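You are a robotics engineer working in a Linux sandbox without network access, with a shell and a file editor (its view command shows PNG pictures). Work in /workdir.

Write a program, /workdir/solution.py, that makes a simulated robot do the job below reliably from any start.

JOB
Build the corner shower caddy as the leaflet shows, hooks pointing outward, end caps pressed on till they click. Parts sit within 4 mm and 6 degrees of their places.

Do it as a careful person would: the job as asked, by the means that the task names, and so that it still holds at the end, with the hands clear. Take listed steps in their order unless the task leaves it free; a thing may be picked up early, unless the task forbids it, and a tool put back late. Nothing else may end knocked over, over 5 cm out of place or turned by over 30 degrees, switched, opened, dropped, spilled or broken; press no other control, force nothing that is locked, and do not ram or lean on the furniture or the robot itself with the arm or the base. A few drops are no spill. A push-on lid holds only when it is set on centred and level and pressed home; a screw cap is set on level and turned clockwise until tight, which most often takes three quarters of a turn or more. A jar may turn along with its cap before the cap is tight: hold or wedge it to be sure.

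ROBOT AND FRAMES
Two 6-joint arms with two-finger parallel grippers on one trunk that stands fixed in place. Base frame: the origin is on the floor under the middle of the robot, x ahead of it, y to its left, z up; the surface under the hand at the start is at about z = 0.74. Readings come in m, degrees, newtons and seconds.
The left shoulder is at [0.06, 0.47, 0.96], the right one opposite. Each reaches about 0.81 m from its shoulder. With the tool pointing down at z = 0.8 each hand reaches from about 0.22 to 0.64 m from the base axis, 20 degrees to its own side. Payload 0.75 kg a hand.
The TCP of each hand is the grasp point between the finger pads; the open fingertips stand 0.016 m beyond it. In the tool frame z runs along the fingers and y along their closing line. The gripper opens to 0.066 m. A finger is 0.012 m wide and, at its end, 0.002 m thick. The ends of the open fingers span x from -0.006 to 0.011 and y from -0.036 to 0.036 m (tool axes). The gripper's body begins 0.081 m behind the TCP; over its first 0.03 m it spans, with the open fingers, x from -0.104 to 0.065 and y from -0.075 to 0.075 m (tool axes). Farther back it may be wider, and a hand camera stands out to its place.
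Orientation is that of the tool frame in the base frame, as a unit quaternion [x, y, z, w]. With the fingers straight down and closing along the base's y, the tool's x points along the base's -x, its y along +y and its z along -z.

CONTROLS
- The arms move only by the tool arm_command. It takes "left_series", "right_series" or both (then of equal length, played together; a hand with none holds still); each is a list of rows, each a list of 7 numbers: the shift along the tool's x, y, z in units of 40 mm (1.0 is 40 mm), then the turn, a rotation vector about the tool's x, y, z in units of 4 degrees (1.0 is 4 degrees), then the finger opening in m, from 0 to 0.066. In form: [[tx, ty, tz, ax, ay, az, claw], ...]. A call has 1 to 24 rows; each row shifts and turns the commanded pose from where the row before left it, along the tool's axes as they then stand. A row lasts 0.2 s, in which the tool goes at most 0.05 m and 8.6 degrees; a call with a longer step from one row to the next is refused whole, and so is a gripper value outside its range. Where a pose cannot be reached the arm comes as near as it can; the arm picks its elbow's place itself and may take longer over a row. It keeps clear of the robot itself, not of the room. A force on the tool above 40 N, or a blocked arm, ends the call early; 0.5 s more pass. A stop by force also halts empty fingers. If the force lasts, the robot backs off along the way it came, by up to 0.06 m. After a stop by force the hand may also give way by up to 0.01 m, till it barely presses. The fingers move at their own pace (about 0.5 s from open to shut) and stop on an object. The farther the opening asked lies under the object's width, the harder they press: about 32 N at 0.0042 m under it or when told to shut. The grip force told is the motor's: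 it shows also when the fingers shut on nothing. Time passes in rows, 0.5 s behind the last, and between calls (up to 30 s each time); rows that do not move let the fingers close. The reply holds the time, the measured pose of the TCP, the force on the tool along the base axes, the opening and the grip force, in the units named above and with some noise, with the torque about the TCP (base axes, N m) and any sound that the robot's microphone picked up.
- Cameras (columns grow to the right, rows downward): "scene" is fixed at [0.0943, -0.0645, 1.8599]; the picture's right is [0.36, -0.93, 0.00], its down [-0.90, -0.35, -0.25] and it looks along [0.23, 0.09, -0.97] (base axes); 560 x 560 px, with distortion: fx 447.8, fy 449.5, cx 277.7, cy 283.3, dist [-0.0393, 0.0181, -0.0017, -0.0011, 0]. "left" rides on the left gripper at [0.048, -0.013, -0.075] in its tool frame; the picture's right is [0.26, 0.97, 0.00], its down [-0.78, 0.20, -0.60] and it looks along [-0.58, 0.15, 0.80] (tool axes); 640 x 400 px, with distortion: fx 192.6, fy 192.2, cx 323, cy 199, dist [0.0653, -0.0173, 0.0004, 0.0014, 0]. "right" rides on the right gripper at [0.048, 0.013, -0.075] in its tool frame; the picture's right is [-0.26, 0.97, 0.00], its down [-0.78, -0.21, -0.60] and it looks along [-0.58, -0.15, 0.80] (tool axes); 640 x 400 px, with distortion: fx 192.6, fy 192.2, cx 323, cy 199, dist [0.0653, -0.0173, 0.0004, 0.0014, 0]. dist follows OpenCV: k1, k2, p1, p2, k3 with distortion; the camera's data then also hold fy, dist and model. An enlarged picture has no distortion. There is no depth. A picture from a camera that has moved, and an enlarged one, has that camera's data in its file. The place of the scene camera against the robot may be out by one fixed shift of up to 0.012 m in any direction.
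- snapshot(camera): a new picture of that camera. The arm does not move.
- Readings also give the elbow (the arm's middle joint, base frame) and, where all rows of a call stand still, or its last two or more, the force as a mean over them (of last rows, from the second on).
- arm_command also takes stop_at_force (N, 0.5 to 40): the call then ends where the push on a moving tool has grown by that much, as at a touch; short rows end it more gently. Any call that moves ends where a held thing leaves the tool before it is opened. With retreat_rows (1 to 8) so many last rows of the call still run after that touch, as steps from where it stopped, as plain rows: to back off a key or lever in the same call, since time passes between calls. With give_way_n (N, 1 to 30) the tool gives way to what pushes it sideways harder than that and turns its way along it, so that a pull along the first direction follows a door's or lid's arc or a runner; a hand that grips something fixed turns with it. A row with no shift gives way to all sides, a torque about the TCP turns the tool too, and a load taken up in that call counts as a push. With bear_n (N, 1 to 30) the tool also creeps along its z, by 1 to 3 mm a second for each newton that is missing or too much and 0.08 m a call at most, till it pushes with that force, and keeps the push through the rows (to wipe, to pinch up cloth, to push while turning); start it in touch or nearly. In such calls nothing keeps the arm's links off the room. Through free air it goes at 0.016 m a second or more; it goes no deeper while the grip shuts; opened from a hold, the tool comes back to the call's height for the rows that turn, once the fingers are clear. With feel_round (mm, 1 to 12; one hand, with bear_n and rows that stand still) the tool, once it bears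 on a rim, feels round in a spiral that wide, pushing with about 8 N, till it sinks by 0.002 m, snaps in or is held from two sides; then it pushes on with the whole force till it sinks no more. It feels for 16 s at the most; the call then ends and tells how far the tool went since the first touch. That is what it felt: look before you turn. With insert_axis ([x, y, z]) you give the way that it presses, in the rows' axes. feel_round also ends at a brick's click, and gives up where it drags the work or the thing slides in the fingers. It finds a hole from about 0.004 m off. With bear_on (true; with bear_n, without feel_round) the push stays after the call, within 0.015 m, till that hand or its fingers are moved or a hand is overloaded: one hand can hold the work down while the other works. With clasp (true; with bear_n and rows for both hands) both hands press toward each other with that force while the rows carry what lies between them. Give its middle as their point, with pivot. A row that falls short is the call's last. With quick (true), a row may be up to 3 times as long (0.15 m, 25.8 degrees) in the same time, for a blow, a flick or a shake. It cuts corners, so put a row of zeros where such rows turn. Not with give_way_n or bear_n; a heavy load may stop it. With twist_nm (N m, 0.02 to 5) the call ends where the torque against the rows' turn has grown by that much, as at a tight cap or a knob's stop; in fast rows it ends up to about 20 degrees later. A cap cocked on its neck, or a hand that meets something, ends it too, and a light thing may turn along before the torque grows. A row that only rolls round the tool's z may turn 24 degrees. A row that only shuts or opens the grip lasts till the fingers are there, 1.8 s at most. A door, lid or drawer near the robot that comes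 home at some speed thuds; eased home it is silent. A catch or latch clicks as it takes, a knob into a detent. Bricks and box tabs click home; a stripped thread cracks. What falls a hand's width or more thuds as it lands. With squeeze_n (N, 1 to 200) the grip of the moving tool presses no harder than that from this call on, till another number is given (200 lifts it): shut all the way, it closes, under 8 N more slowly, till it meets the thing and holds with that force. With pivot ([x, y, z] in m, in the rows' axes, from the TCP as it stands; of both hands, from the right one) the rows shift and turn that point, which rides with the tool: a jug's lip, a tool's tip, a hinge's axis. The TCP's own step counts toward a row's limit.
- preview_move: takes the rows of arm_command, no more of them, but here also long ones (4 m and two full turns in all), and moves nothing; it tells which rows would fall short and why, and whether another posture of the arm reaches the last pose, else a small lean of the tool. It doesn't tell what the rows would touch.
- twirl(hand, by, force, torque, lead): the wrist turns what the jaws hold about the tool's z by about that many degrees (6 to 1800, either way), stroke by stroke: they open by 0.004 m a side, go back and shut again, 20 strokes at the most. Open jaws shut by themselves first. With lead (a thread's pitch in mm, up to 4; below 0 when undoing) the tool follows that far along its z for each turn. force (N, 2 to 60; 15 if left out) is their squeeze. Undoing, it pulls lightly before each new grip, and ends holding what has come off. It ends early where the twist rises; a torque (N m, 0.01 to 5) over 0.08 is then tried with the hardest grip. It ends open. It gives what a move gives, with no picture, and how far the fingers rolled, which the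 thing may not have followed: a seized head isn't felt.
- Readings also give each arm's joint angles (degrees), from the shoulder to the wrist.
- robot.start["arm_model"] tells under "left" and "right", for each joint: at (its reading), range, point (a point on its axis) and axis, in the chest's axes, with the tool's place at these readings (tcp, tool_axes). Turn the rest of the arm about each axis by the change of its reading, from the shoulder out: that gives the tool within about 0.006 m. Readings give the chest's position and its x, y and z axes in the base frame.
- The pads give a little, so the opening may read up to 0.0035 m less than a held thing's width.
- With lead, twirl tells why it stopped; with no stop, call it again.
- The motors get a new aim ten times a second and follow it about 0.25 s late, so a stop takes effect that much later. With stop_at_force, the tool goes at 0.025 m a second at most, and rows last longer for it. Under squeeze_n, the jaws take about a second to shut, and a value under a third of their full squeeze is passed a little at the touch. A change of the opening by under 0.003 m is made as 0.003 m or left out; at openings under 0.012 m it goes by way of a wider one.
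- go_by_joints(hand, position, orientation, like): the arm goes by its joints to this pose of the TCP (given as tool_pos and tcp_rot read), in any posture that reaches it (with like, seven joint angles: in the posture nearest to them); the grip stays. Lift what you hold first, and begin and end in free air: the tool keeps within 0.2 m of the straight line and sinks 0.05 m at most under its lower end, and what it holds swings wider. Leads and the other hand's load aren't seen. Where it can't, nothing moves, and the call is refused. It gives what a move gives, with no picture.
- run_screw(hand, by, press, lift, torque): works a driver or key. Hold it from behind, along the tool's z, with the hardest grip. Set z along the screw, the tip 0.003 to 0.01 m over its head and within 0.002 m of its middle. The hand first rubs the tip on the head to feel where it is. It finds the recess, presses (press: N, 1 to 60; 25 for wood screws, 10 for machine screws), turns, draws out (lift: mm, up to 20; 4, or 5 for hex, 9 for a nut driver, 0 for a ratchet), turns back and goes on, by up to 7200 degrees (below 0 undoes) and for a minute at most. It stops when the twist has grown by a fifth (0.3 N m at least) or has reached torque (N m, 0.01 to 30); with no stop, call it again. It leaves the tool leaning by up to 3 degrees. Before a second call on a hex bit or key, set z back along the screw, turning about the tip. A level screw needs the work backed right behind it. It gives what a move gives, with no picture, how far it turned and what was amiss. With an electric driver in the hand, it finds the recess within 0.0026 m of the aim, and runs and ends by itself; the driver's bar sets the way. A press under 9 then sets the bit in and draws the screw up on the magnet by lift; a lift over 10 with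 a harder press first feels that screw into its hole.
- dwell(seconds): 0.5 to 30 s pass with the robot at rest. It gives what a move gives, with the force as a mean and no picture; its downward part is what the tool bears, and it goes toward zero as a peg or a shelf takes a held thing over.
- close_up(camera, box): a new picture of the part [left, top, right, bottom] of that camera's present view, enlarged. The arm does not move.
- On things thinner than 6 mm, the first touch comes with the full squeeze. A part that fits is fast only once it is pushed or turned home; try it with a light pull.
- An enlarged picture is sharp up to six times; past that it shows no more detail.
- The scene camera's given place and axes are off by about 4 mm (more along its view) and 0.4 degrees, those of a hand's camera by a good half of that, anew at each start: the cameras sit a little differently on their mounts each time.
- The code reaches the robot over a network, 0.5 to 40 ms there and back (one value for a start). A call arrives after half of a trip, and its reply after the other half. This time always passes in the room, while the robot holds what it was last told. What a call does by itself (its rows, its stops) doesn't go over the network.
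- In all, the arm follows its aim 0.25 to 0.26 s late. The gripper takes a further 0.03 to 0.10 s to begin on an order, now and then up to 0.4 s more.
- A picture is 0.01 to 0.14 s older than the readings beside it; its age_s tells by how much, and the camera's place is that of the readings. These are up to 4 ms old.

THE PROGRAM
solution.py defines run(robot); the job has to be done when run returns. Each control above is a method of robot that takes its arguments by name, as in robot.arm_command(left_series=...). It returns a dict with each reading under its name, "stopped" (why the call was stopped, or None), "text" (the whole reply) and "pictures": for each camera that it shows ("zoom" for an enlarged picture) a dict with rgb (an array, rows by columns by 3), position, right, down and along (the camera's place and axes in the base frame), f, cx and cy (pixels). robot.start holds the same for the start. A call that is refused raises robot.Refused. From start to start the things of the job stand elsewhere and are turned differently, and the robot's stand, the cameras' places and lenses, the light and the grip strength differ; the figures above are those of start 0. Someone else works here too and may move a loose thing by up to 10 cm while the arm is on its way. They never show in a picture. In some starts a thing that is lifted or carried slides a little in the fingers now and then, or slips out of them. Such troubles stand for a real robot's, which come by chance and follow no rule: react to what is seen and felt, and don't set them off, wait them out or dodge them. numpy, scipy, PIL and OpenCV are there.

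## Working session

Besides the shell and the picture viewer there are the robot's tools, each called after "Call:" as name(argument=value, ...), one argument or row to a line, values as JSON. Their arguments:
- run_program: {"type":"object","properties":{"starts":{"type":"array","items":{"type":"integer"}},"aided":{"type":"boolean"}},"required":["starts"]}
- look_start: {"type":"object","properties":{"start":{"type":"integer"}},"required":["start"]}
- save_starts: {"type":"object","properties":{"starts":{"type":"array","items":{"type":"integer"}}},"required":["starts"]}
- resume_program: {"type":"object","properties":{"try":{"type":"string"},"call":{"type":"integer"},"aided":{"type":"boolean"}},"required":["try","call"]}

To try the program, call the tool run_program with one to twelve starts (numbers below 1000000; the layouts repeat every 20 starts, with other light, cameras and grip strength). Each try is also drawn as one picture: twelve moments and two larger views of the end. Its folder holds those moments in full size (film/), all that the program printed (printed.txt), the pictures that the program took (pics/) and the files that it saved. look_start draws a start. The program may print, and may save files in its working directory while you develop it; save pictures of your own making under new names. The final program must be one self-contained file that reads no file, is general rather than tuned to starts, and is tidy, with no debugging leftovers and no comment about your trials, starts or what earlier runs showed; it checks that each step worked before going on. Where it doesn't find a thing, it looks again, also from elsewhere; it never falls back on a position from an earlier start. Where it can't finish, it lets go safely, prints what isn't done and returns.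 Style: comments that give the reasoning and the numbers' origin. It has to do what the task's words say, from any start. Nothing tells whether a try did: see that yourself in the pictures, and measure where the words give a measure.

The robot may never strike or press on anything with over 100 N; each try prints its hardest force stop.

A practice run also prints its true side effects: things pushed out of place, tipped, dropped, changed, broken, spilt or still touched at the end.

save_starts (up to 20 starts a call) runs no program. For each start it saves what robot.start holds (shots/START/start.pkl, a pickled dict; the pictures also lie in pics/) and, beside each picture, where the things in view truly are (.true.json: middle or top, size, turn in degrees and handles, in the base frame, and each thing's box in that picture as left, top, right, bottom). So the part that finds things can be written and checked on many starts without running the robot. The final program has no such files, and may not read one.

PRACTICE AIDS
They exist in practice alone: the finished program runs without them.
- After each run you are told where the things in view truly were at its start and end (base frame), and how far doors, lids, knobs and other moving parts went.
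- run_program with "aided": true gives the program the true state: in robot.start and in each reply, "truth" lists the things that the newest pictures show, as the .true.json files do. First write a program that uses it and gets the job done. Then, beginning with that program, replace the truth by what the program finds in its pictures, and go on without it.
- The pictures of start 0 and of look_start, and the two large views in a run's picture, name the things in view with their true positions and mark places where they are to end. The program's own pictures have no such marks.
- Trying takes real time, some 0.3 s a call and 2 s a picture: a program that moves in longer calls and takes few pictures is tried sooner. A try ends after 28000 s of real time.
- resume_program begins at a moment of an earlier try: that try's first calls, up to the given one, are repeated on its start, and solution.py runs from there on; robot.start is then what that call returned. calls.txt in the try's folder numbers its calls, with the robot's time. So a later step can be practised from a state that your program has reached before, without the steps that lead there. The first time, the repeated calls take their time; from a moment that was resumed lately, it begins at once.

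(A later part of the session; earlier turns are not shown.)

```bash
cd /workdir && cp -r dev /tmp/dev_030 && python3 - <<'EOF'
import re
def sub(f,a,b):
    s=open(f).read();assert s.count(a)==1,(f,a,s.count(a));open(f,'w').write(s.replace(a,b))
A,W,T='dev/s4_arm.py','dev/s5_world.py','dev/s6_task.py'
sub(A,'''at which the tool reads T. Out of reach the elbow comes out straight."""''','''at which the tool reads T. Out of reach the elbow comes out nearly straight."""''')
sub(A,'UPPER_ARM + FOREARM - 1e-6)','UPPER_ARM + FOREARM - 2.5 * MM)')
sub(A,'''            self.read(self.robot.arm_command(**{self.side + "_series": rows[first:first + 24]}))
''','''            try:
                self.read(self.robot.arm_command(**{self.side + "_series": rows[first:first + 24]}))
            except self.robot.Refused as refusal:
                raise self.halted(f"was refused a move: {refusal}") from refusal
''')
sub(A,'self.q, self.width, self.held, self.snaps = np.zeros(6), None, None, 0','self.q, self.width, self.held, self.hold, self.snaps = np.zeros(6), None, None, None, 0')
sub(W,'''        return agreement > 0.66  # a true fit bears out about 0.85 of the edges, a look-alike up to 0.58
''','''        # A true fit bears out about 0.85 of the edges, a look-alike up to 0.58. But the grid's fins
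        # are faint from some sides, and a round thing fits many a blob.
        return agreement > (0.58 if thing is self.grid else 0.66 if thing.period else 0.73)
''')
sub(W,'''    def obstacles(self, without=None, other=None):
        """A search tree over all that stands on the table, and over the other arm if that is given."""
        clouds = [apply(thing.T, thing.cloud) for thing in self.standing() if thing is not without]
        if other:
            clouds += [apply(other.hand.T, np.r_[HAND_CLOUD, finger_cloud(other.width)])]
            clouds += [self.forearm(other, other.q) + step for step in 0.03 * np.r_[np.eye(3), -np.eye(3)]]
        return cKDTree(np.concatenate([np.zeros((0, 3)), *clouds]))
''','''    def bulk(self, arm, T):
        """Clouds of points on an arm's hand and forearm, with its tool at T."""
        forearm = self.forearm(arm, arm.joints_for(T))
        return [apply(T, np.r_[HAND_CLOUD, finger_cloud(arm.width)]),
                *(forearm + step for step in 0.03 * np.r_[np.eye(3), -np.eye(3)])]

    def obstacles(self, without=None, more=()):
        """A search tree over all that stands on the table, and over some more clouds of points."""
        clouds = [apply(thing.T, thing.cloud) for thing in self.standing() if thing is not without]
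        return cKDTree(np.concatenate([np.zeros((0, 3)), *clouds, *more]))
''')
sub(W,'''        obstacles, best = self.obstacles(other=self.other(arm)), (-np.inf, None)
''','''        other, best = self.other(arm), (-np.inf, None)
        load = [apply(thing.T, thing.cloud) for thing in self.group(other.hand)]
        obstacles = self.obstacles(more=self.bulk(other, other.hand.T) + load)
''')
sub(W,'''            self.retire(self.other(arm))
            return self.travel(arm, T, opening, may_ask=False)''','''            self.retire(other)
            return self.travel(arm, T, opening, may_ask=False)''')
# holds
sub(T,'''    def __init__(self, pinch, width, opening, cost):
        self.tool, self.width, self.opening, self.cost = pinch @ inv(PINCH), width, opening, cost
''','''    def __init__(self, pinch, width, opening, cost, makeshift=False):
        self.tool, self.width, self.opening = pinch @ inv(PINCH), width, opening
        self.cost, self.makeshift = cost, makeshift
''')
sub(T,'''    """Tilts of 50 degrees and more serve to stand a thing up that has fallen on its side."""
''','''    """The holds from above, by which a thing can be set in its place."""
''')
sub(T,'tilts=range(10, 71, 10))','tilts=range(10, 61, 10))')
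s=open(T).read();a=s.index('            add(-2 * side, -5, 1.5');b=s.index('    elif name == "brush pot":');open(T,'w').write(s[:a]+s[b:])
sub(T,'''            add(-fin, 0, 15, 0, 46, 58, 25, fin / 10)
        add(-14.2, 0, 19, 0,''','''            add(-fin, 0, 16.5, 0, 46, 58, 25, fin / 10)
        add(-14.2, 0, 18.5, 0,''')
sub(T,'16, drop=4)','16, drop=1.5)')
sub(T,'''def pushes(thing):''','''def makeshift_holds(thing):
    """Holds for a thing that has toppled. They leave its top free, for the other hand to take it by."""
    # Where the pinch is, the fingers' heading, and how wide the thing is there.
    grips = {"long leg": [(0, 0, 45, 0, 20)], "short leg": [(0, 0, 22, 0, 20)], "end cap": [(0, 0, 5.5, 0, 20)],
             "brush pot": [(0, 0, 18, 0, 47)], "drain grid": [(-25, 0, 5, 0, 46)],
             "soap pan": [(-28, 0, 8, 0, 55)], "drip pan": [(-38, 0, 8, 0, 55)],
             # By the sides of its shank, heel or toe, or else across its crook.
             "hook": [(0, y, z, heading, 10) for y, z in ((-13.5, -21), (-14.5, -30), (-30, -29)) for heading in (90, -90)]
             + [(x, -22.4, -27, heading, 22.5) for x, heading in ((-3, 0), (3, 180))]}
    return [Hold(aimed(np.array([x, y, z]) * MM, heading, tilt), width, min(width + 12, WIDE_OPEN),
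                 ((tilt - 75) / 25) ** 2, makeshift=True)
            for x, y, z, heading, width in grips.get(thing.name, []) for tilt in range(60, 151, 10)] \\
        + []


def pushes(thing):''')
sub(T,'''    def choose(self, thing, start, goal, arms, options=None):
        """The best arm, hold and turn for taking a thing from one pose to another, if there is any.
        After mishaps, chance has a say, so that the same thing is not tried over and over."""
        obstacles, own = self.bench.obstacles(without=thing), cKDTree(thing.cloud)
''','''    def choose(self, thing, start, goal, arms, options=None, beside=()):
        """The best arm, hold and turn for taking a thing from one pose, with these clouds beside it, to another.
        After mishaps, chance has a say, so that the same thing is not tried over and over."""
        obstacles, own = self.bench.obstacles(thing), cKDTree(thing.cloud)
        at_start = self.bench.obstacles(thing, beside) if beside else obstacles
''')
sub(T,'hold.tool, hold.opening, obstacles)\n                cost += hold.cost','hold.tool, hold.opening, at_start)\n                cost += hold.cost')
sub(T,'''        arm.held = thing

    def let_go''','''        arm.held, arm.hold = thing, hold

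    def hand_over(self, giver, goal):
        """Hold out upright what was picked up lying, for the other hand to take it from above."""
        bench, thing, taker = self.bench, giver.held, self.bench.other(giver)
        obstacles, side = bench.obstacles(), np.sign(taker.shoulder[1])
        dev.note('HAND OVER', thing.name)  #D

        def cost(T):
            sunk = lifted(T, -25)  # the arm sags
            if room(obstacles, apply(sunk, thing.cloud)) < 10:
                return np.inf
            return self.effort(giver, giver.tool_for(sunk), giver.width, obstacles) + 5 * T[2, 3]

        def plan_for(T):
            return self.choose(thing, T, goal, [taker], beside=bench.bulk(giver, giver.tool_for(T)))

        offers = sorted((pose((0.42, side * y, z)) @ turn("z", yaw) for y in (0.03, 0.12)
                         for z in np.arange(0.88, 1.13, 0.04) for yaw in range(0, 360, 15)), key=cost)
        offer = next((T for T in offers[:20] if cost(T) < np.inf and plan_for(T)), None)
        if offer is not None:
            dev.note('  offer', offer[:3, 3], cost(offer), giver.joints_for(giver.tool_for(offer)))  #D
            self.stand_by(taker, offer[:3, 3])
            bench.travel(giver, giver.tool_for(offer))
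            giver.settle(giver.tool_for(offer), giver.load_point, 3)
            giver.grip.loosen(IN_GRIP)
            giver.hand.loosen(np.r_[0 * LASTING, 4 * PASSING])  # little is known about such postures
            views = bench.inspect(thing, bench.arms)
            dev.look(bench, views, thing, 'offer')  #D
        plan = offer is not None and bench.agreement(views, [thing]) > 0.5 and plan_for(thing.T)
        if not plan:
            raise Mishap(f"the {thing.name} cannot be handed over")
        self.pick(thing, *plan)
        giver.held = None
        giver.set_fingers(giver.hold.opening)
        giver.slide(giver.hand.T @ shift(z=-50))

    def let_go''')
sub(T,'''            off = deviation(thing, thing.T, over)
''','''            off = deviation(thing, thing.T, over)
            if arm.ease(arm.tool_for(lifted(over, 14))) < -6:
                raise Mishap(f"the {thing.name} has turned too far in the fingers")
''')
s=open(T).read();a=s.index('    def put_aside(');b=s.index('    def unload(')
open(T,'w').write(s[:a]+'''    def put_aside(self, thing, goal):
        """Stand a thing on a free spot from which it can later be taken to its goal."""
        bench = self.bench
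        dev.note('ASIDE', thing.name)  #D
        for arm in sorted(bench.arms, key=lambda arm: length(arm.shoulder - thing.T[:3, 3])):
            for T in self.spots(thing, arm, thing.rests()[0]) if self.choose(thing, thing.T, thing.T, [arm]) else ():
                plan = self.choose(thing, thing.T, T, [arm])
                if plan and (goal is None or self.choose(thing, T, goal, bench.arms)):
                    dev.note('  spot', T[:3, 3], yaw_of(T), T[2, :3], goal is None)  #D
                    bench.retire(bench.other(arm))
                    self.pick(thing, *plan)
                    return self.set_down(arm, T)
        if thing.fallen:
            bench.lose(thing)  # it may not lie as it seemed to
        raise Mishap(f"there is no way to take the {thing.name} where it has to go")

'''+s[b:])
sub(T,'''        arm = next((arm for arm in bench.arms if arm.held), None)
''','''        arm, goal = next((arm for arm in bench.arms if arm.held), None), lifted(place.T, place.drop)
''')
sub(T,'''            plan = self.choose(thing, thing.T, lifted(place.T, place.drop), bench.arms)
            if not plan:
                self.setbacks += 1
                return self.put_aside(thing, lifted(place.T, place.drop))
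''','''            plan = self.choose(thing, thing.T, goal, bench.arms)
            if not plan and tilt_of(thing.T) > 30:
                plan = self.choose(thing, thing.T, thing.T, bench.arms, makeshift_holds(thing))
            if not plan:
                self.setbacks += 1
                return self.put_aside(thing, goal)
''')
sub(T,'''        thing, arm.snaps = arm.held, 0
''','''        if arm.hold.makeshift:
            return self.hand_over(arm, goal)
        thing, arm.snaps = arm.held, 0
''')
sub(T,'''        for arm in bench.arms:
            if arm.held and arm.width < EMPTY:''','''        for arm in sorted(bench.arms, key=lambda arm: -arm.hand.T[2, 3]):
            if arm.held and arm.width < EMPTY:''')
EOF
sed -n 1,60p dev/s1_geom.py
```

```text
import cv2
import numpy as np
from scipy.spatial import ConvexHull, cKDTree
from scipy.spatial.transform import Rotation

MM = 0.001
DEG = np.pi / 180
TABLE_Z = 0.74
UP = np.array([0.0, 0.0, 1.0])


# ---------------------------------------------------------------------------
# Poses: 4 x 4 matrices, in metres
# ---------------------------------------------------------------------------

def pose(position=(0, 0, 0), rotation=None):
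    T = np.eye(4)
    T[:3, 3] = position
    if rotation is not None:
        T[:3, :3] = rotation
    return T


def shift(x=0.0, y=0.0, z=0.0):
    """A translation given in millimetres."""
    return pose(np.array([x, y, z]) * MM)


def lifted(T, millimetres):
    return shift(z=millimetres) @ T


def turn(axis, degrees):
    return pose(rotation=cv2.Rodrigues(np.eye(3)["xyz".index(axis)] * degrees * DEG)[0])


def inv(T):
    return pose(-T[:3, :3].T @ T[:3, 3], T[:3, :3].T)


def apply(T, points):
    return np.asarray(points) @ T[:3, :3].T + T[:3, 3]


def from_vector(d):
    """The pose for a shift d[:3] and a rotation vector d[3:]."""
    return pose(d[:3], cv2.Rodrigues(np.array(d[3:], float))[0])


def to_vector(T):
    return np.r_[T[:3, 3], Rotation.from_matrix(T[:3, :3]).as_rotvec()]


def between(A, B, fraction):
    """Straight line and shortest turn from pose A to pose B."""
    return A @ from_vector(to_vector(inv(A) @ B) * fraction)


def unit(v):
    v = np.asarray(v, float)
```

```bash
cd /workdir && python3 - <<'EOF'
def sub(f,a,b):
    s=open(f).read();assert s.count(a)==1,(f,a,s.count(a));open(f,'w').write(s.replace(a,b))
A,W,T='dev/s4_arm.py','dev/s5_world.py','dev/s6_task.py'
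sub(T,'''    return [Hold(aimed(np.array([x, y, z]) * MM, heading, tilt), width, min(width + 12, WIDE_OPEN),
                 ((tilt - 75) / 25) ** 2, makeshift=True)
            for x, y, z, heading, width in grips.get(thing.name, []) for tilt in range(60, 151, 10)] \\
        + []
''','''    return [Hold(aimed(np.array([x, y, z]) * MM, heading, tilt) @ turn("z", roll), width, min(width + 12, WIDE_OPEN),
                 ((tilt - 80) / 25) ** 2, makeshift=True)
            for x, y, z, heading, width in grips.get(thing.name, []) for tilt in range(70, 151, 10) for roll in (0, 180)]
''')
sub(T,'''            if arm.hand.T[2, 3] < 1.05:
                arm.slide(lifted(arm.hand.T, 30))
''','''            arm.slide(lifted(arm.hand.T, 30 * (arm.hand.T[2, 3] < 1.17)))
''')
sub(T,'''            bench.lose(thing.parent if moved_with_holder else thing)
        if not thing.known or length(thing.T[:3, 3] - was[:3, 3]) > 0.02:
            raise Mishap(f"the {thing.name} is not where it was")
''','''            if thing is not bench.other(arm).held:
                bench.lose(thing.parent if moved_with_holder else thing)
            raise Mishap(f"the {thing.name} is not where it was")
        if length(thing.T[:3, 3] - was[:3, 3]) > 0.02:
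            raise Mishap(f"the {thing.name} has moved")
''')
EOF
cat > dev/sub.py <<'EOF'
def sub(f,a,b):
    s=open(f).read();assert s.count(a)==1,(f,a,s.count(a));open(f,'w').write(s.replace(a,b))
def cut(f,a,b,new):
    s=open(f).read();assert s.count(a)==1,(f,a);i=s.index(a);j=s.index(b,i);open(f,'w').write(s[:i]+new+s[j:])
G,P,V,A,W,T=['/workdir/dev/'+n+'.py' for n in ('s1_geom','s2_parts','s3_vision','s4_arm','s5_world','s6_task')]
EOF
cat > /tmp/t1.py <<'EOF'
import sys;sys.path.insert(0,'/workdir/dev')
from why import *
m.dev.quiet=True
b,F=m.dev.unsnap('/workdir/runs/030_start21/v/0640_step.pkl',None)
th=b.caps[0];pl=F.due();ob=b.obstacles(th);arm=b.right
for h in holds(th)[3:8]:
  print(h.text,h.cost,F.best_turn(arm,th,th.T,h.tool,h.opening,ob)[0])
  for t in th.likenesses:
    T=pl.T@t@h.tool;e=F.effort(arm,T,27,ob)
    if e<9: print('   ',round(yaw_of(t)),round(e,2),arm.joints_for(T).round(),round(arm.ease(lifted(T,45))),round(room(ob,apply(T,finger_cloud(27))),1))
EOF
OMP_NUM_THREADS=1 timeout 500 python3 /tmp/t1.py; cat dev/mock.py
```

```text
(array([ 0.,  0., 21.]), 10, 22) 0.5625 2.284612611625527
(array([ 0.,  0., 22.]), 20, 22) 0.0625 2.5339876322464967
    -120 4.51 [47. 44. 42. -4. 76. 22.] -5 3.5
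    -105 4.09 [45. 43. 44.  2. 73.  4.] 0 3.7
    -90 4.31 [ 43.  43.  43.   8.  74. -13.] -2 3.6
(array([ 0.,  0., 23.]), 30, 22) 0.0625 2.824581082093731
    -150 3.39 [ 53.  45.  43. -22.  76.  59.] -1 5.6
    -135 3.62 [ 51.  39.  54. -17.  65.  45.] 15 4.2
    -120 3.86 [48. 35. 61. -9. 57. 27.] 23 3.6
    -105 3.64 [45. 33. 63.  1. 53.  5.] 26 3.7
    -90 3.77 [ 42.  34.  62.  12.  55. -17.] 24 3.6
    -75 3.75 [ 40.  37.  58.  21.  61. -37.] 19 3.9
    -60 4.38 [ 37.  42.  49.  27.  70. -53.] 8 3.5
(array([ 0.,  0., 23.]), 40, 22) 0.5625 3.467838306240533
    -150 3.43 [ 55.  40.  56. -34.  66.  69.] 18 4.9
    -135 3.78 [ 53.  34.  67. -30.  52.  56.] 31 4.0
    -120 3.66 [ 50.  30.  74. -19.  41.  36.] 30 4.1
    -105 3.66 [46. 28. 77. -1. 35.  8.] 25 4.1
    -90 3.68 [ 41.  28.  76.  19.  38. -24.] 27 4.1
    -75 3.82 [ 38.  31.  71.  33.  47. -48.] 35 3.9
    -60 4.16 [ 35.  37.  61.  39.  60. -64.] 24 3.7
    -45 4.59 [ 33.  45.  46.  42.  75. -74.] 6 3.7
(array([ 0.,  0., 23.]), 50, 22) 1.5625 4.236793653336077
    -165 4.94 [ 59.  49.  45. -47.  79.  85.] 6 3.6
    -150 3.86 [ 58.  38.  64. -48.  61.  81.] 29 4.5
    -135 4.59 [ 55.  31.  77. -47.  44.  73.] 31 3.5
    -120 4.69 [ 51.  26.  84. -39.  29.  55.] 16 3.8
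    -90 5.32 [ 41.  25.  86.  36.  23. -40.] 11 3.9
    -75 4.53 [ 36.  29.  81.  52.  37. -66.] 24 3.7
    -60 4.36 [ 33.  34.  71.  55.  53. -78.] 34 3.8
    -45 4.79 [ 30.  43.  55.  54.  70. -84.] 18 3.6
"""Planning and logic without pictures: an ideal arm, and eyes that always agree."""
import os,sys,pickle,time,traceback
os.environ['OMP_NUM_THREADS']='1'
sys.path.insert(0,'/workdir/dev')
import harness,numpy as np
m=harness.load();dev=m.dev;m.LAG=m.LAG*0
for k in('show','look','compare','snap'): setattr(dev,k,lambda *a,**k:0)
class Robot:
    class Refused(Exception): pass
    def __init__(s,st):
        s.start=pickle.load(open(f'/workdir/shots/{st}/start.pkl','rb'));s.r=dict(s.start,text='',stopped=None);s.n=0;s.bench=None;s.grab={}
    def arm_command(s,**kw):
        s.n+=1;(k,rows),=kw.items();side=k.split('_')[0];r=s.r
        T=m.pose(r[side+'_tool_pos'],m.Rotation.from_quat(r[side+'_tcp_rot']).as_matrix())
        assert 1<=len(rows)<=24
        for row in rows:
            assert np.all(np.isfinite(row)) and m.length(row[:3])*.04<=.05 and m.length(row[3:6])*4<=8.6 and 0<=row[6]<=.066,row
            T=T@m.from_vector(np.r_[np.array(row[:3])*.04,np.array(row[3:6])*4*m.DEG])
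        s.r=r=dict(r);r[side+'_tool_pos']=T[:3,3];r[side+'_tcp_rot']=m.Rotation.from_matrix(T[:3,:3]).as_quat();r[side+'_grip_width']=max(rows[-1][6],s.grab.get(side,0));r['text']=''
        return r
def setup(st,rng=None):
    R=Robot(st);dev.robot=R;b=m.Bench(R);R.bench=b;f=m.Fitter(b);tr=harness.truth_of(st);used=set()
    def P(t,x): return m.pose(x['centre'])@m.turn('z',x['yaw'])@m.shift(*-np.array(harness.OFF[t.name]))
    poses={}
    for t in b.things:
        if t.name in harness.OFF:
            i=next(i for i,x in enumerate(tr) if x['name']==harness.TRUE.get(t.name,t.name) and i not in used);used.add(i);poses[t]=P(t,tr[i])
    H=poses[b.hooks[0]].copy();H[:3,3]=(H[:3,3]+poses[b.hooks[1]][:3,3])/2;b.board.put(None,m.flat(H@m.shift(0,-35)),np.zeros(6))
    H=poses[b.legs[0]].copy();H[:3,3]=np.mean([poses[l][:3,3] for l in b.legs],0);b.rack.put(None,m.flat(H),np.zeros(6))
    for t,T in poses.items():
        if t not in b.hooks: t.put(b.rack if t in b.legs else None,T if t in b.legs else m.flat(T),np.zeros(6))
    for t in b.things: t.known=True
    front=min(m.apply(t.T,t.cloud)[:,0].min() for t in b.things)
    b.table=(m.PLAN[...,0]>front-.04)&(m.PLAN[...,0]<.72)&(abs(m.PLAN[...,1])<.62)
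    b.survey=lambda:0;b.inspect=lambda *a,**k:[];b.agreement=lambda *a:.9;b.support=lambda v,t:([.9],[50])
    ap,lg,pr=f.approach,f.let_go,f.press
    def approach(thing,arm,hold,turned): T=ap(thing,arm,hold,turned);R.grab[arm.side]=(hold.width-1)*1e-3*(hold.width>3);return T
    def let_go(arm,on=None): R.grab[arm.side]=0;w=arm.width;arm.relax=lambda:0;lg(arm,on)
    def press(arm,forces): arm.snaps=1
    f.approach,f.let_go,f.press=approach,let_go,press
    return R,b,f
if __name__=='__main__':
    for st in map(int,sys.argv[1:]):
        os.makedirs(f'/tmp/mock{st}',exist_ok=True);dev.open(f'/tmp/mock{st}');t0=time.time();R,b,f=setup(st);out=[];m.print=lambda *a:out.append(' '.join(map(str,a)))
        f.build();f.leave();L=open(f'/tmp/mock{st}/log.txt').read().split('\n')
        rooms=[float(l.split('room')[1].split()[0]) for l in L if 'room' in l and 'travel' in l]
        print(st,[o[8:48] for o in out[:-1]][:3],out[-1][:30],'calls',R.n,'aside',sum('ASIDE' in l for l in L),'room',min(rooms),'t',round(time.time()-t0),flush=True)
```

```bash
cd /workdir && python3 - <<'EOF'
import sys;sys.path.insert(0,'dev')
from sub import *
sub(T,'''        ease = arm.ease(T) + spare
        if ease < 1 or arm.ease(lifted(T, 45)) + spare < -5 or abs(T[2, 1]) > 0.45:
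            return np.inf
''','''        if abs(T[2, 1]) > 0.45:
            return np.inf  # the fingers have to close about level
        ease = min(arm.ease(T), arm.ease(lifted(T, 45)) + 6) + spare
        if ease < 1:
            return np.inf
''')
EOF
cat > dev/ttop.py <<'EOF'
import sys;sys.path.insert(0,'/workdir/dev')
from mock import *
np.set_printoptions(precision=2,suppress=True)
def trial(st,name,seed):
    rng=np.random.default_rng(seed);os.makedirs('/tmp/top',exist_ok=True);dev.open('/tmp/top');R,b,f=setup(st);out=[];m.print=lambda *a:out.append(' '.join(map(str,a)))
    f.choose_site();b.base.put(None,f.site.T,np.zeros(6));f.site.take(b.base,True)
    for k,t in enumerate((b.soap_pan,b.grid,b.soap,b.drip_pan)): t.put(None,m.pose((.35+.09*k,.58,.74))@m.turn('z',90),np.zeros(6))
    ps=[p for p in f.places if p.things[0].name==name];goal=ps[rng.integers(len(ps))]
    for p in f.places:
        t=next(t for t in p.things if all(t is not q.thing for q in f.places))
        if p is goal: break
        t.put(p.on.thing,p.T,np.zeros(6));p.take(t,True)
    rests=[r for r in t.rests() if m.tilt_of(r)>30];rest=rests[rng.integers(len(rests))];ob=b.obstacles(t)
    for i in range(999):
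        T=m.pose(np.r_[t.T[:2,3]+rng.normal(0,.06,2),.74])@m.turn('z',rng.uniform(0,360))@rest
        if ob.query(m.apply(T,t.cloud))[0].min()>.006 and T[0,3]>.3: break
    t.put(None,T,np.zeros(6));t.fallen=True;t0=time.time()
    ho=f.hand_over
    def hand_over(giver,goal):
        ho(giver,goal);R.grab[giver.side]=0
    f.hand_over=hand_over
    try:
        for i in range(4):
            if not goal.done: f.step()
    except m.Mishap as e: out.append(str(e))
    L=open('/tmp/top/log.txt').read().split('\n')
    print(st,name,T[:2,3],T[:3,2],goal.done,out,[l[16:] for l in L if 'offer' in l],[l.split(')')[1][2:] for l in L if 'choose' in l],round(time.time()-t0),flush=True)
for name in sys.argv[2:]:
    for k in range(int(sys.argv[1])): trial(k*3%20,name,k)
EOF
OMP_NUM_THREADS=1 timeout 550 python3 dev/ttop.py 6 "end cap" hook "long leg" "short leg"
```

```text
0 end cap [ 0.33 -0.43] [0.99 0.11 0.04] True [] [] ['50, 22'] 2
3 end cap [ 0.4  -0.56] [ 0.66 -0.75  0.04] True [] [' [0.42 0.03 1.04] 7.9 [ 34.78  48.83  46.49  80.44  84.38 -94.43]'] ['80, 20', '30, 22', '30, 22'] 11
6 end cap [ 0.41 -0.55] [-0.48 -0.88  0.04] True [] [' [0.42 0.03 1.12] 8.06 [35.68 33.46 67.1  93.96 69.69 78.74]'] ['90, 20', '40, 22', '40, 22'] 6
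9 end cap [ 0.36 -0.58] [-0.57  0.82  0.04] True [] [] ['50, 22'] 2
12 end cap [ 0.37 -0.59] [ 0.16 -0.99  0.04] True [] [' [0.42 0.03 1.12] 8.06 [35.68 33.46 67.1  93.96 69.69 78.74]'] ['90, 20', '40, 22', '40, 22'] 6
15 end cap [ 0.31 -0.41] [0.12 0.99 0.04] True [] [' [0.42 0.03 1.04] 7.92 [ 34.78  48.83  46.49  80.44  84.38 -94.43]'] ['80, 20', '40, 22', '40, 22'] 10
0 hook [ 0.35 -0.49] [-0.34 -0.78 -0.53] True [] [' [0.42 0.03 1.04] 8.06 [ 36.25  50.78  49.63  81.21  82.14 -99.25]'] ['80, 10', '30, 14', '30, 14'] 3
3 hook [ 0.47 -0.42] [-0.27 -0.8  -0.53] True [] [' [0.42 0.03 1.12] 8.65 [ 38.48  41.94  71.42 118.21  77.99  59.42]'] ['110, 10', '40, 14', '40, 14'] 5
6 hook [ 0.48 -0.52] [ 0.91 -0.41  0.06] True [] [' [0.42 0.03 1.  ] 7.95 [  34.67   47.33   63.59   82.25   82.13 -109.99]'] ['80, 22.5', '20, 22', '20, 22'] 3
9 hook [ 0.48 -0.38] [ 0.15 -0.99  0.06] True [] [' [0.42 0.12 1.08] 8.11 [  72.65   43.69   62.92 -100.26   59.16  -70.55]'] ['90, 22.5', '30, 22', '30, 22'] 4
12 hook [ 0.45 -0.6 ] [ 0.21 -0.75  0.63] True [] [' [0.42 0.03 0.96] 6.98 [33.72 41.14 78.17 80.4  64.5  66.2 ]'] ['70, 10', '30, 22', '30, 22'] 5
15 hook [ 0.44 -0.52] [-0.31 -0.71  0.63] True [] [] ['30, 14'] 5
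0 long leg [0.31 0.09] [0.5  0.87 0.  ] False ['there is no way to take the long leg where it has to go'] [] [] 3
3 long leg [0.35 0.26] [-1.   -0.06  0.  ] True [] [' [ 0.42 -0.03  0.92] 7.29 [ -35.68   46.23   76.57 -101.56   72.73  -55.44]'] ['90, 20', '30, 20', '30, 20'] 7
6 long leg [0.33 0.11] [-0.92  0.4   0.  ] True [] [' [ 0.42 -0.03  1.  ] 8.08 [-34.41  50.36  50.7  -90.85  85.67 101.09]'] ['90, 20', '30, 20', '30, 20'] 6
9 long leg [0.31 0.26] [-0.95  0.3   0.  ] True [] [' [ 0.42 -0.03  0.92] 7.29 [ -35.68   46.23   76.57 -101.56   72.73  -55.44]'] ['90, 20', '20, 20', '20, 20'] 7
12 long leg [0.35 0.24] [-0.84  0.54  0.  ] True [] [' [ 0.42 -0.03  0.92] 7.3 [-73.27  48.39  72.2   98.7   75.65  58.31]'] ['90, 20', '30, 20', '30, 20'] 8
15 long leg [0.32 0.2 ] [0.12 0.99 0.  ] True [] [' [ 0.42 -0.03  0.92] 7.29 [ -35.68   46.23   76.57 -101.56   72.73  -55.44]'] ['90, 20', '20, 20', '20, 20'] 9
0 short leg [0.41 0.27] [-0.4   0.91  0.  ] True [] [' [ 0.42 -0.03  1.  ] 7.66 [-35.68  40.45  75.37 -99.33  71.47 -62.65]'] ['90, 20', '30, 20', '30, 20'] 8
3 short leg [0.46 0.34] [0.35 0.94 0.  ] False ['the right arm cannot reach there'] [' [ 0.42 -0.03  1.04] 8.2 [-34.41  49.49  49.06 -90.66  85.64  98.57]'] ['90, 20', '30, 20', '30, 20'] 6
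6 short leg [0.53 0.23] [-0.88  0.48  0.  ] False ['the right arm cannot reach there'] [' [ 0.42 -0.03  1.04] 7.69 [-35.68  37.15  73.16 -97.46  70.66 -68.42]'] ['90, 20', '30, 20', '30, 20'] 5
9 short leg [0.31 0.18] [-0.85  0.52  0.  ] False ['the right arm cannot reach there'] [' [ 0.42 -0.03  1.04] 8.2 [-34.41  49.49  49.06 -90.66  85.64  98.57]'] ['90, 20', '30, 20', '30, 20'] 6
12 short leg [0.35 0.2 ] [-0.84  0.54  0.  ] False ['the right arm cannot reach there'] [' [ 0.42 -0.03  1.04] 7.69 [-35.68  37.15  73.16 -97.46  70.66 -68.42]'] ['90, 20', '30, 20', '30, 20'] 7
15 short leg [0.46 0.21] [-0.63 -0.77  0.  ] False ['the right arm cannot reach there'] [' [ 0.42 -0.03  1.04] 7.69 [-35.68  37.15  73.16 -97.46  70.66 -68.42]'] ['90, 20', '30, 20', '30, 20'] 7
```

```bash
cd /workdir && python3 - <<'EOF'
import sys;sys.path.insert(0,'dev')
from sub import *
sub(T,'''    def effort(arm, T, opening, obstacles):
        """How awkward it is to come down on T: tight, near a joint's limit, or bearing on the soft forearm roll."""
''','''    def effort(arm, T, opening, obstacles, height=45.0):
        """How awkward it is to come down on T from a height (mm): tight, near a joint's limit,
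        or bearing on the soft forearm roll."""
''')
sub(T,'arm.ease(lifted(T, 45)) + 6)','arm.ease(lifted(T, height)) + 6)')
sub(T,'''        return min(((self.effort(arm, T @ turned @ tool, opening, obstacles), turned) for turned in thing.likenesses),
                   key=lambda option: option[0])
''','''        height = max(45, (apply(T, thing.cloud)[:, 2].max() - (T @ tool @ PINCH)[2, 3]) / MM + 30)
        return min(((self.effort(arm, T @ turned @ tool, opening, obstacles, height), turned)
                    for turned in thing.likenesses), key=lambda option: option[0])
''')
EOF
(OMP_NUM_THREADS=1 timeout 550 python3 dev/ttop.py 5 "short leg" "brush pot" "drain grid" "soap pan" > /tmp/o1 2>&1 &) ; timeout 560 python3 dev/mock.py 0 1 2 4 7 9 13; cat /tmp/o1
```

```text
0 [] The caddy is built. calls 422 aside 5 room 22.22 t 89
1 [] The caddy is built. calls 410 aside 4 room 22.06 t 78
2 [] The caddy is built. calls 422 aside 5 room 22.14 t 80
4 [] The caddy is built. calls 403 aside 4 room 22.08 t 82
7 [] The caddy is built. calls 405 aside 4 room 22.07 t 71
9 [] The caddy is built. calls 408 aside 4 room 22.39 t 68
13 [] The caddy is built. calls 405 aside 4 room 22.06 t 68
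0 short leg [0.41 0.27] [-0.4   0.91  0.  ] True [] [' [ 0.42 -0.03  1.  ] 7.66 [-35.68  40.45  75.37 -99.33  71.47 -62.65]'] ['90, 20', '30, 20', '30, 20'] 8
3 short leg [0.46 0.34] [0.35 0.94 0.  ] True [] [' [ 0.42 -0.03  1.04] 8.2 [-34.41  49.49  49.06 -90.66  85.64  98.57]'] ['90, 20', '40, 20', '40, 20'] 7
6 short leg [0.53 0.23] [-0.88  0.48  0.  ] True [] [' [ 0.42 -0.03  1.04] 7.69 [-35.68  37.15  73.16 -97.46  70.66 -68.42]'] ['90, 20', '40, 20', '40, 20'] 5
9 short leg [0.31 0.18] [-0.85  0.52  0.  ] True [] [' [ 0.42 -0.03  1.04] 8.2 [-34.41  49.49  49.06 -90.66  85.64  98.57]'] ['90, 20', '40, 20', '40, 20'] 8
12 short leg [0.35 0.2 ] [-0.84  0.54  0.  ] True [] [' [ 0.42 -0.03  1.04] 7.69 [-35.68  37.15  73.16 -97.46  70.66 -68.42]'] ['90, 20', '40, 20', '40, 20'] 10
0 brush pot [ 0.31 -0.24] [ 0.  0. -1.] True [] [' [0.42 0.03 1.12] 10.09 [  39.15   54.82   50.39  130.77   92.93 -107.45]'] ['130, 47', '50, 51', '50, 51'] 12
3 brush pot [ 0.45 -0.31] [0.39 0.92 0.05] True [] [] ['50, 51'] 4
6 brush pot [ 0.41 -0.3 ] [ 0.  0. -1.] True [] [' [0.42 0.03 1.12] 10.08 [  39.15   54.82   50.39  130.77   92.93 -107.45]'] ['130, 47', '50, 51', '50, 51'] 9
9 brush pot [ 0.36 -0.32] [-0.  0. -1.] True [] [' [0.42 0.03 1.12] 10.08 [  39.15   54.82   50.39  130.77   92.93 -107.45]'] ['130, 47', '50, 51', '50, 51'] 12
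12 brush pot [ 0.39 -0.21] [ 0.  0. -1.] True [] [' [0.42 0.03 1.12] 10.08 [  39.15   54.82   50.39  130.77   92.93 -107.45]'] ['130, 47', '50, 51', '50, 51'] 13
0 drain grid [0.44 0.62] [-0.99 -0.1   0.  ] True [] [] ['40, 46'] 6
3 drain grid [0.45 0.62] [-0.88 -0.48  0.  ] False ['there is no way to take the drain grid where it has to go'] [] [] 0
6 drain grid [0.42 0.56] [-0.84 -0.55  0.  ] True [] [] ['40, 46'] 3
9 drain grid [0.4  0.57] [ 0.99 -0.13  0.  ] True [] [] ['40, 46'] 2
12 drain grid [0.44 0.69] [-0.87 -0.49  0.  ] False ['there is no way to take the drain grid where it has to go'] [] [] 1
0 soap pan [0.36 0.57] [ 0.  0. -1.] False ['there is no way to take the soap pan where it has to go'] [] [] 0
3 soap pan [0.37 0.63] [ 0.  0. -1.] False ['the soap pan cannot be handed over'] [] ['140, 55'] 2
6 soap pan [0.36 0.55] [ 0. -0. -1.] False ['the soap pan cannot be handed over'] [] ['140, 55'] 3
9 soap pan [0.32 0.55] [-0.  0. -1.] False ['the soap pan cannot be handed over'] [] ['140, 55'] 3
12 soap pan [0.31 0.57] [ 0. -0. -1.] False ['the soap pan cannot be handed over'] [] ['140, 55'] 2
```

```bash
cd /workdir && python3 - <<'EOF'
import sys;sys.path.insert(0,'dev')
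from sub import *
sub(T,'''             "soap pan": [(-28, 0, 8, 0, 55)], "drip pan": [(-38, 0, 8, 0, 55)],
''','')
EOF
cat > dev/patch.py <<'EOF'
PLANS={20:[('long leg','topple'),('end cap','topple')],
21:[('short leg','topple'),('brush pot','topple')],
22:[('hook','topple'),('end cap','topple')],
23:[('hook','pick'),('short leg','topple'),('soap shelf','insert')],
26:[('hook','pick'),('hook','pick'),('drain grid','pick')]}
todo=list(PLANS.get(START,[]));_deliver,_travel,_press,_insert=Handler.deliver,Bench.travel,Handler.press,Handler.insert
def drop(arm,when):
    if arm.held and (arm.held.name,when) in todo and getattr(arm,'delivering',0):
        todo.remove((arm.held.name,when));dev.note('DROPPING',arm.held.name,when)
        h=arm.held;arm.held=None;arm.set_fingers(arm.width+7);arm.set_fingers(arm.opening)
        if h.name.endswith('leg') or h.name=='brush pot' or when!='pick': arm.slide(lifted(arm.hand.T,50))
        arm.held=h;arm.set_fingers(0)
def deliver(self,arm,place):
    arm.delivering=bool(place.on)
    try:
        t=arm.held
        if place.on and (t.name,'topple') in todo:
            for T in self.spots(t,arm,t.rests()[-1]):
                T=aimed(np.r_[T[:2,3],.85],arm.bearing(T[:3,3]),0)
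                T=lifted(T,15-(apply(T@inv(arm.hand.T)@t.T,t.cloud)[:,2].min()-.74)*1e3)
                if self.effort(arm,T,40,self.bench.obstacles())<np.inf: break
            _travel(self.bench,arm,T);drop(arm,'topple')
        return _deliver(self,arm,place)
    finally: arm.delivering=False
def travel(self,arm,*a,**k):
    drop(arm,'pick');_travel(self,arm,*a,**k);drop(arm,'hover')
def insert(self,arm,T,place):
    drop(arm,'insert');return _insert(self,arm,T,place)
def press(self,arm,forces):
    if arm.held and ('cap','weak') in todo: dev.note('DROPPING weak press');return
    _press(self,arm,forces)
Handler.deliver,Bench.travel,Handler.press,Handler.insert=deliver,travel,press,insert
EOF
sed -i "s/if odd: s.dev.note('  TEXT',odd)/odd=[l for l in odd if not l.startswith('stops so far')]\n            if odd: s.dev.note('  TEXT',odd)/" dev/harness.py; python3 build.py
```

```text
(no output)
```

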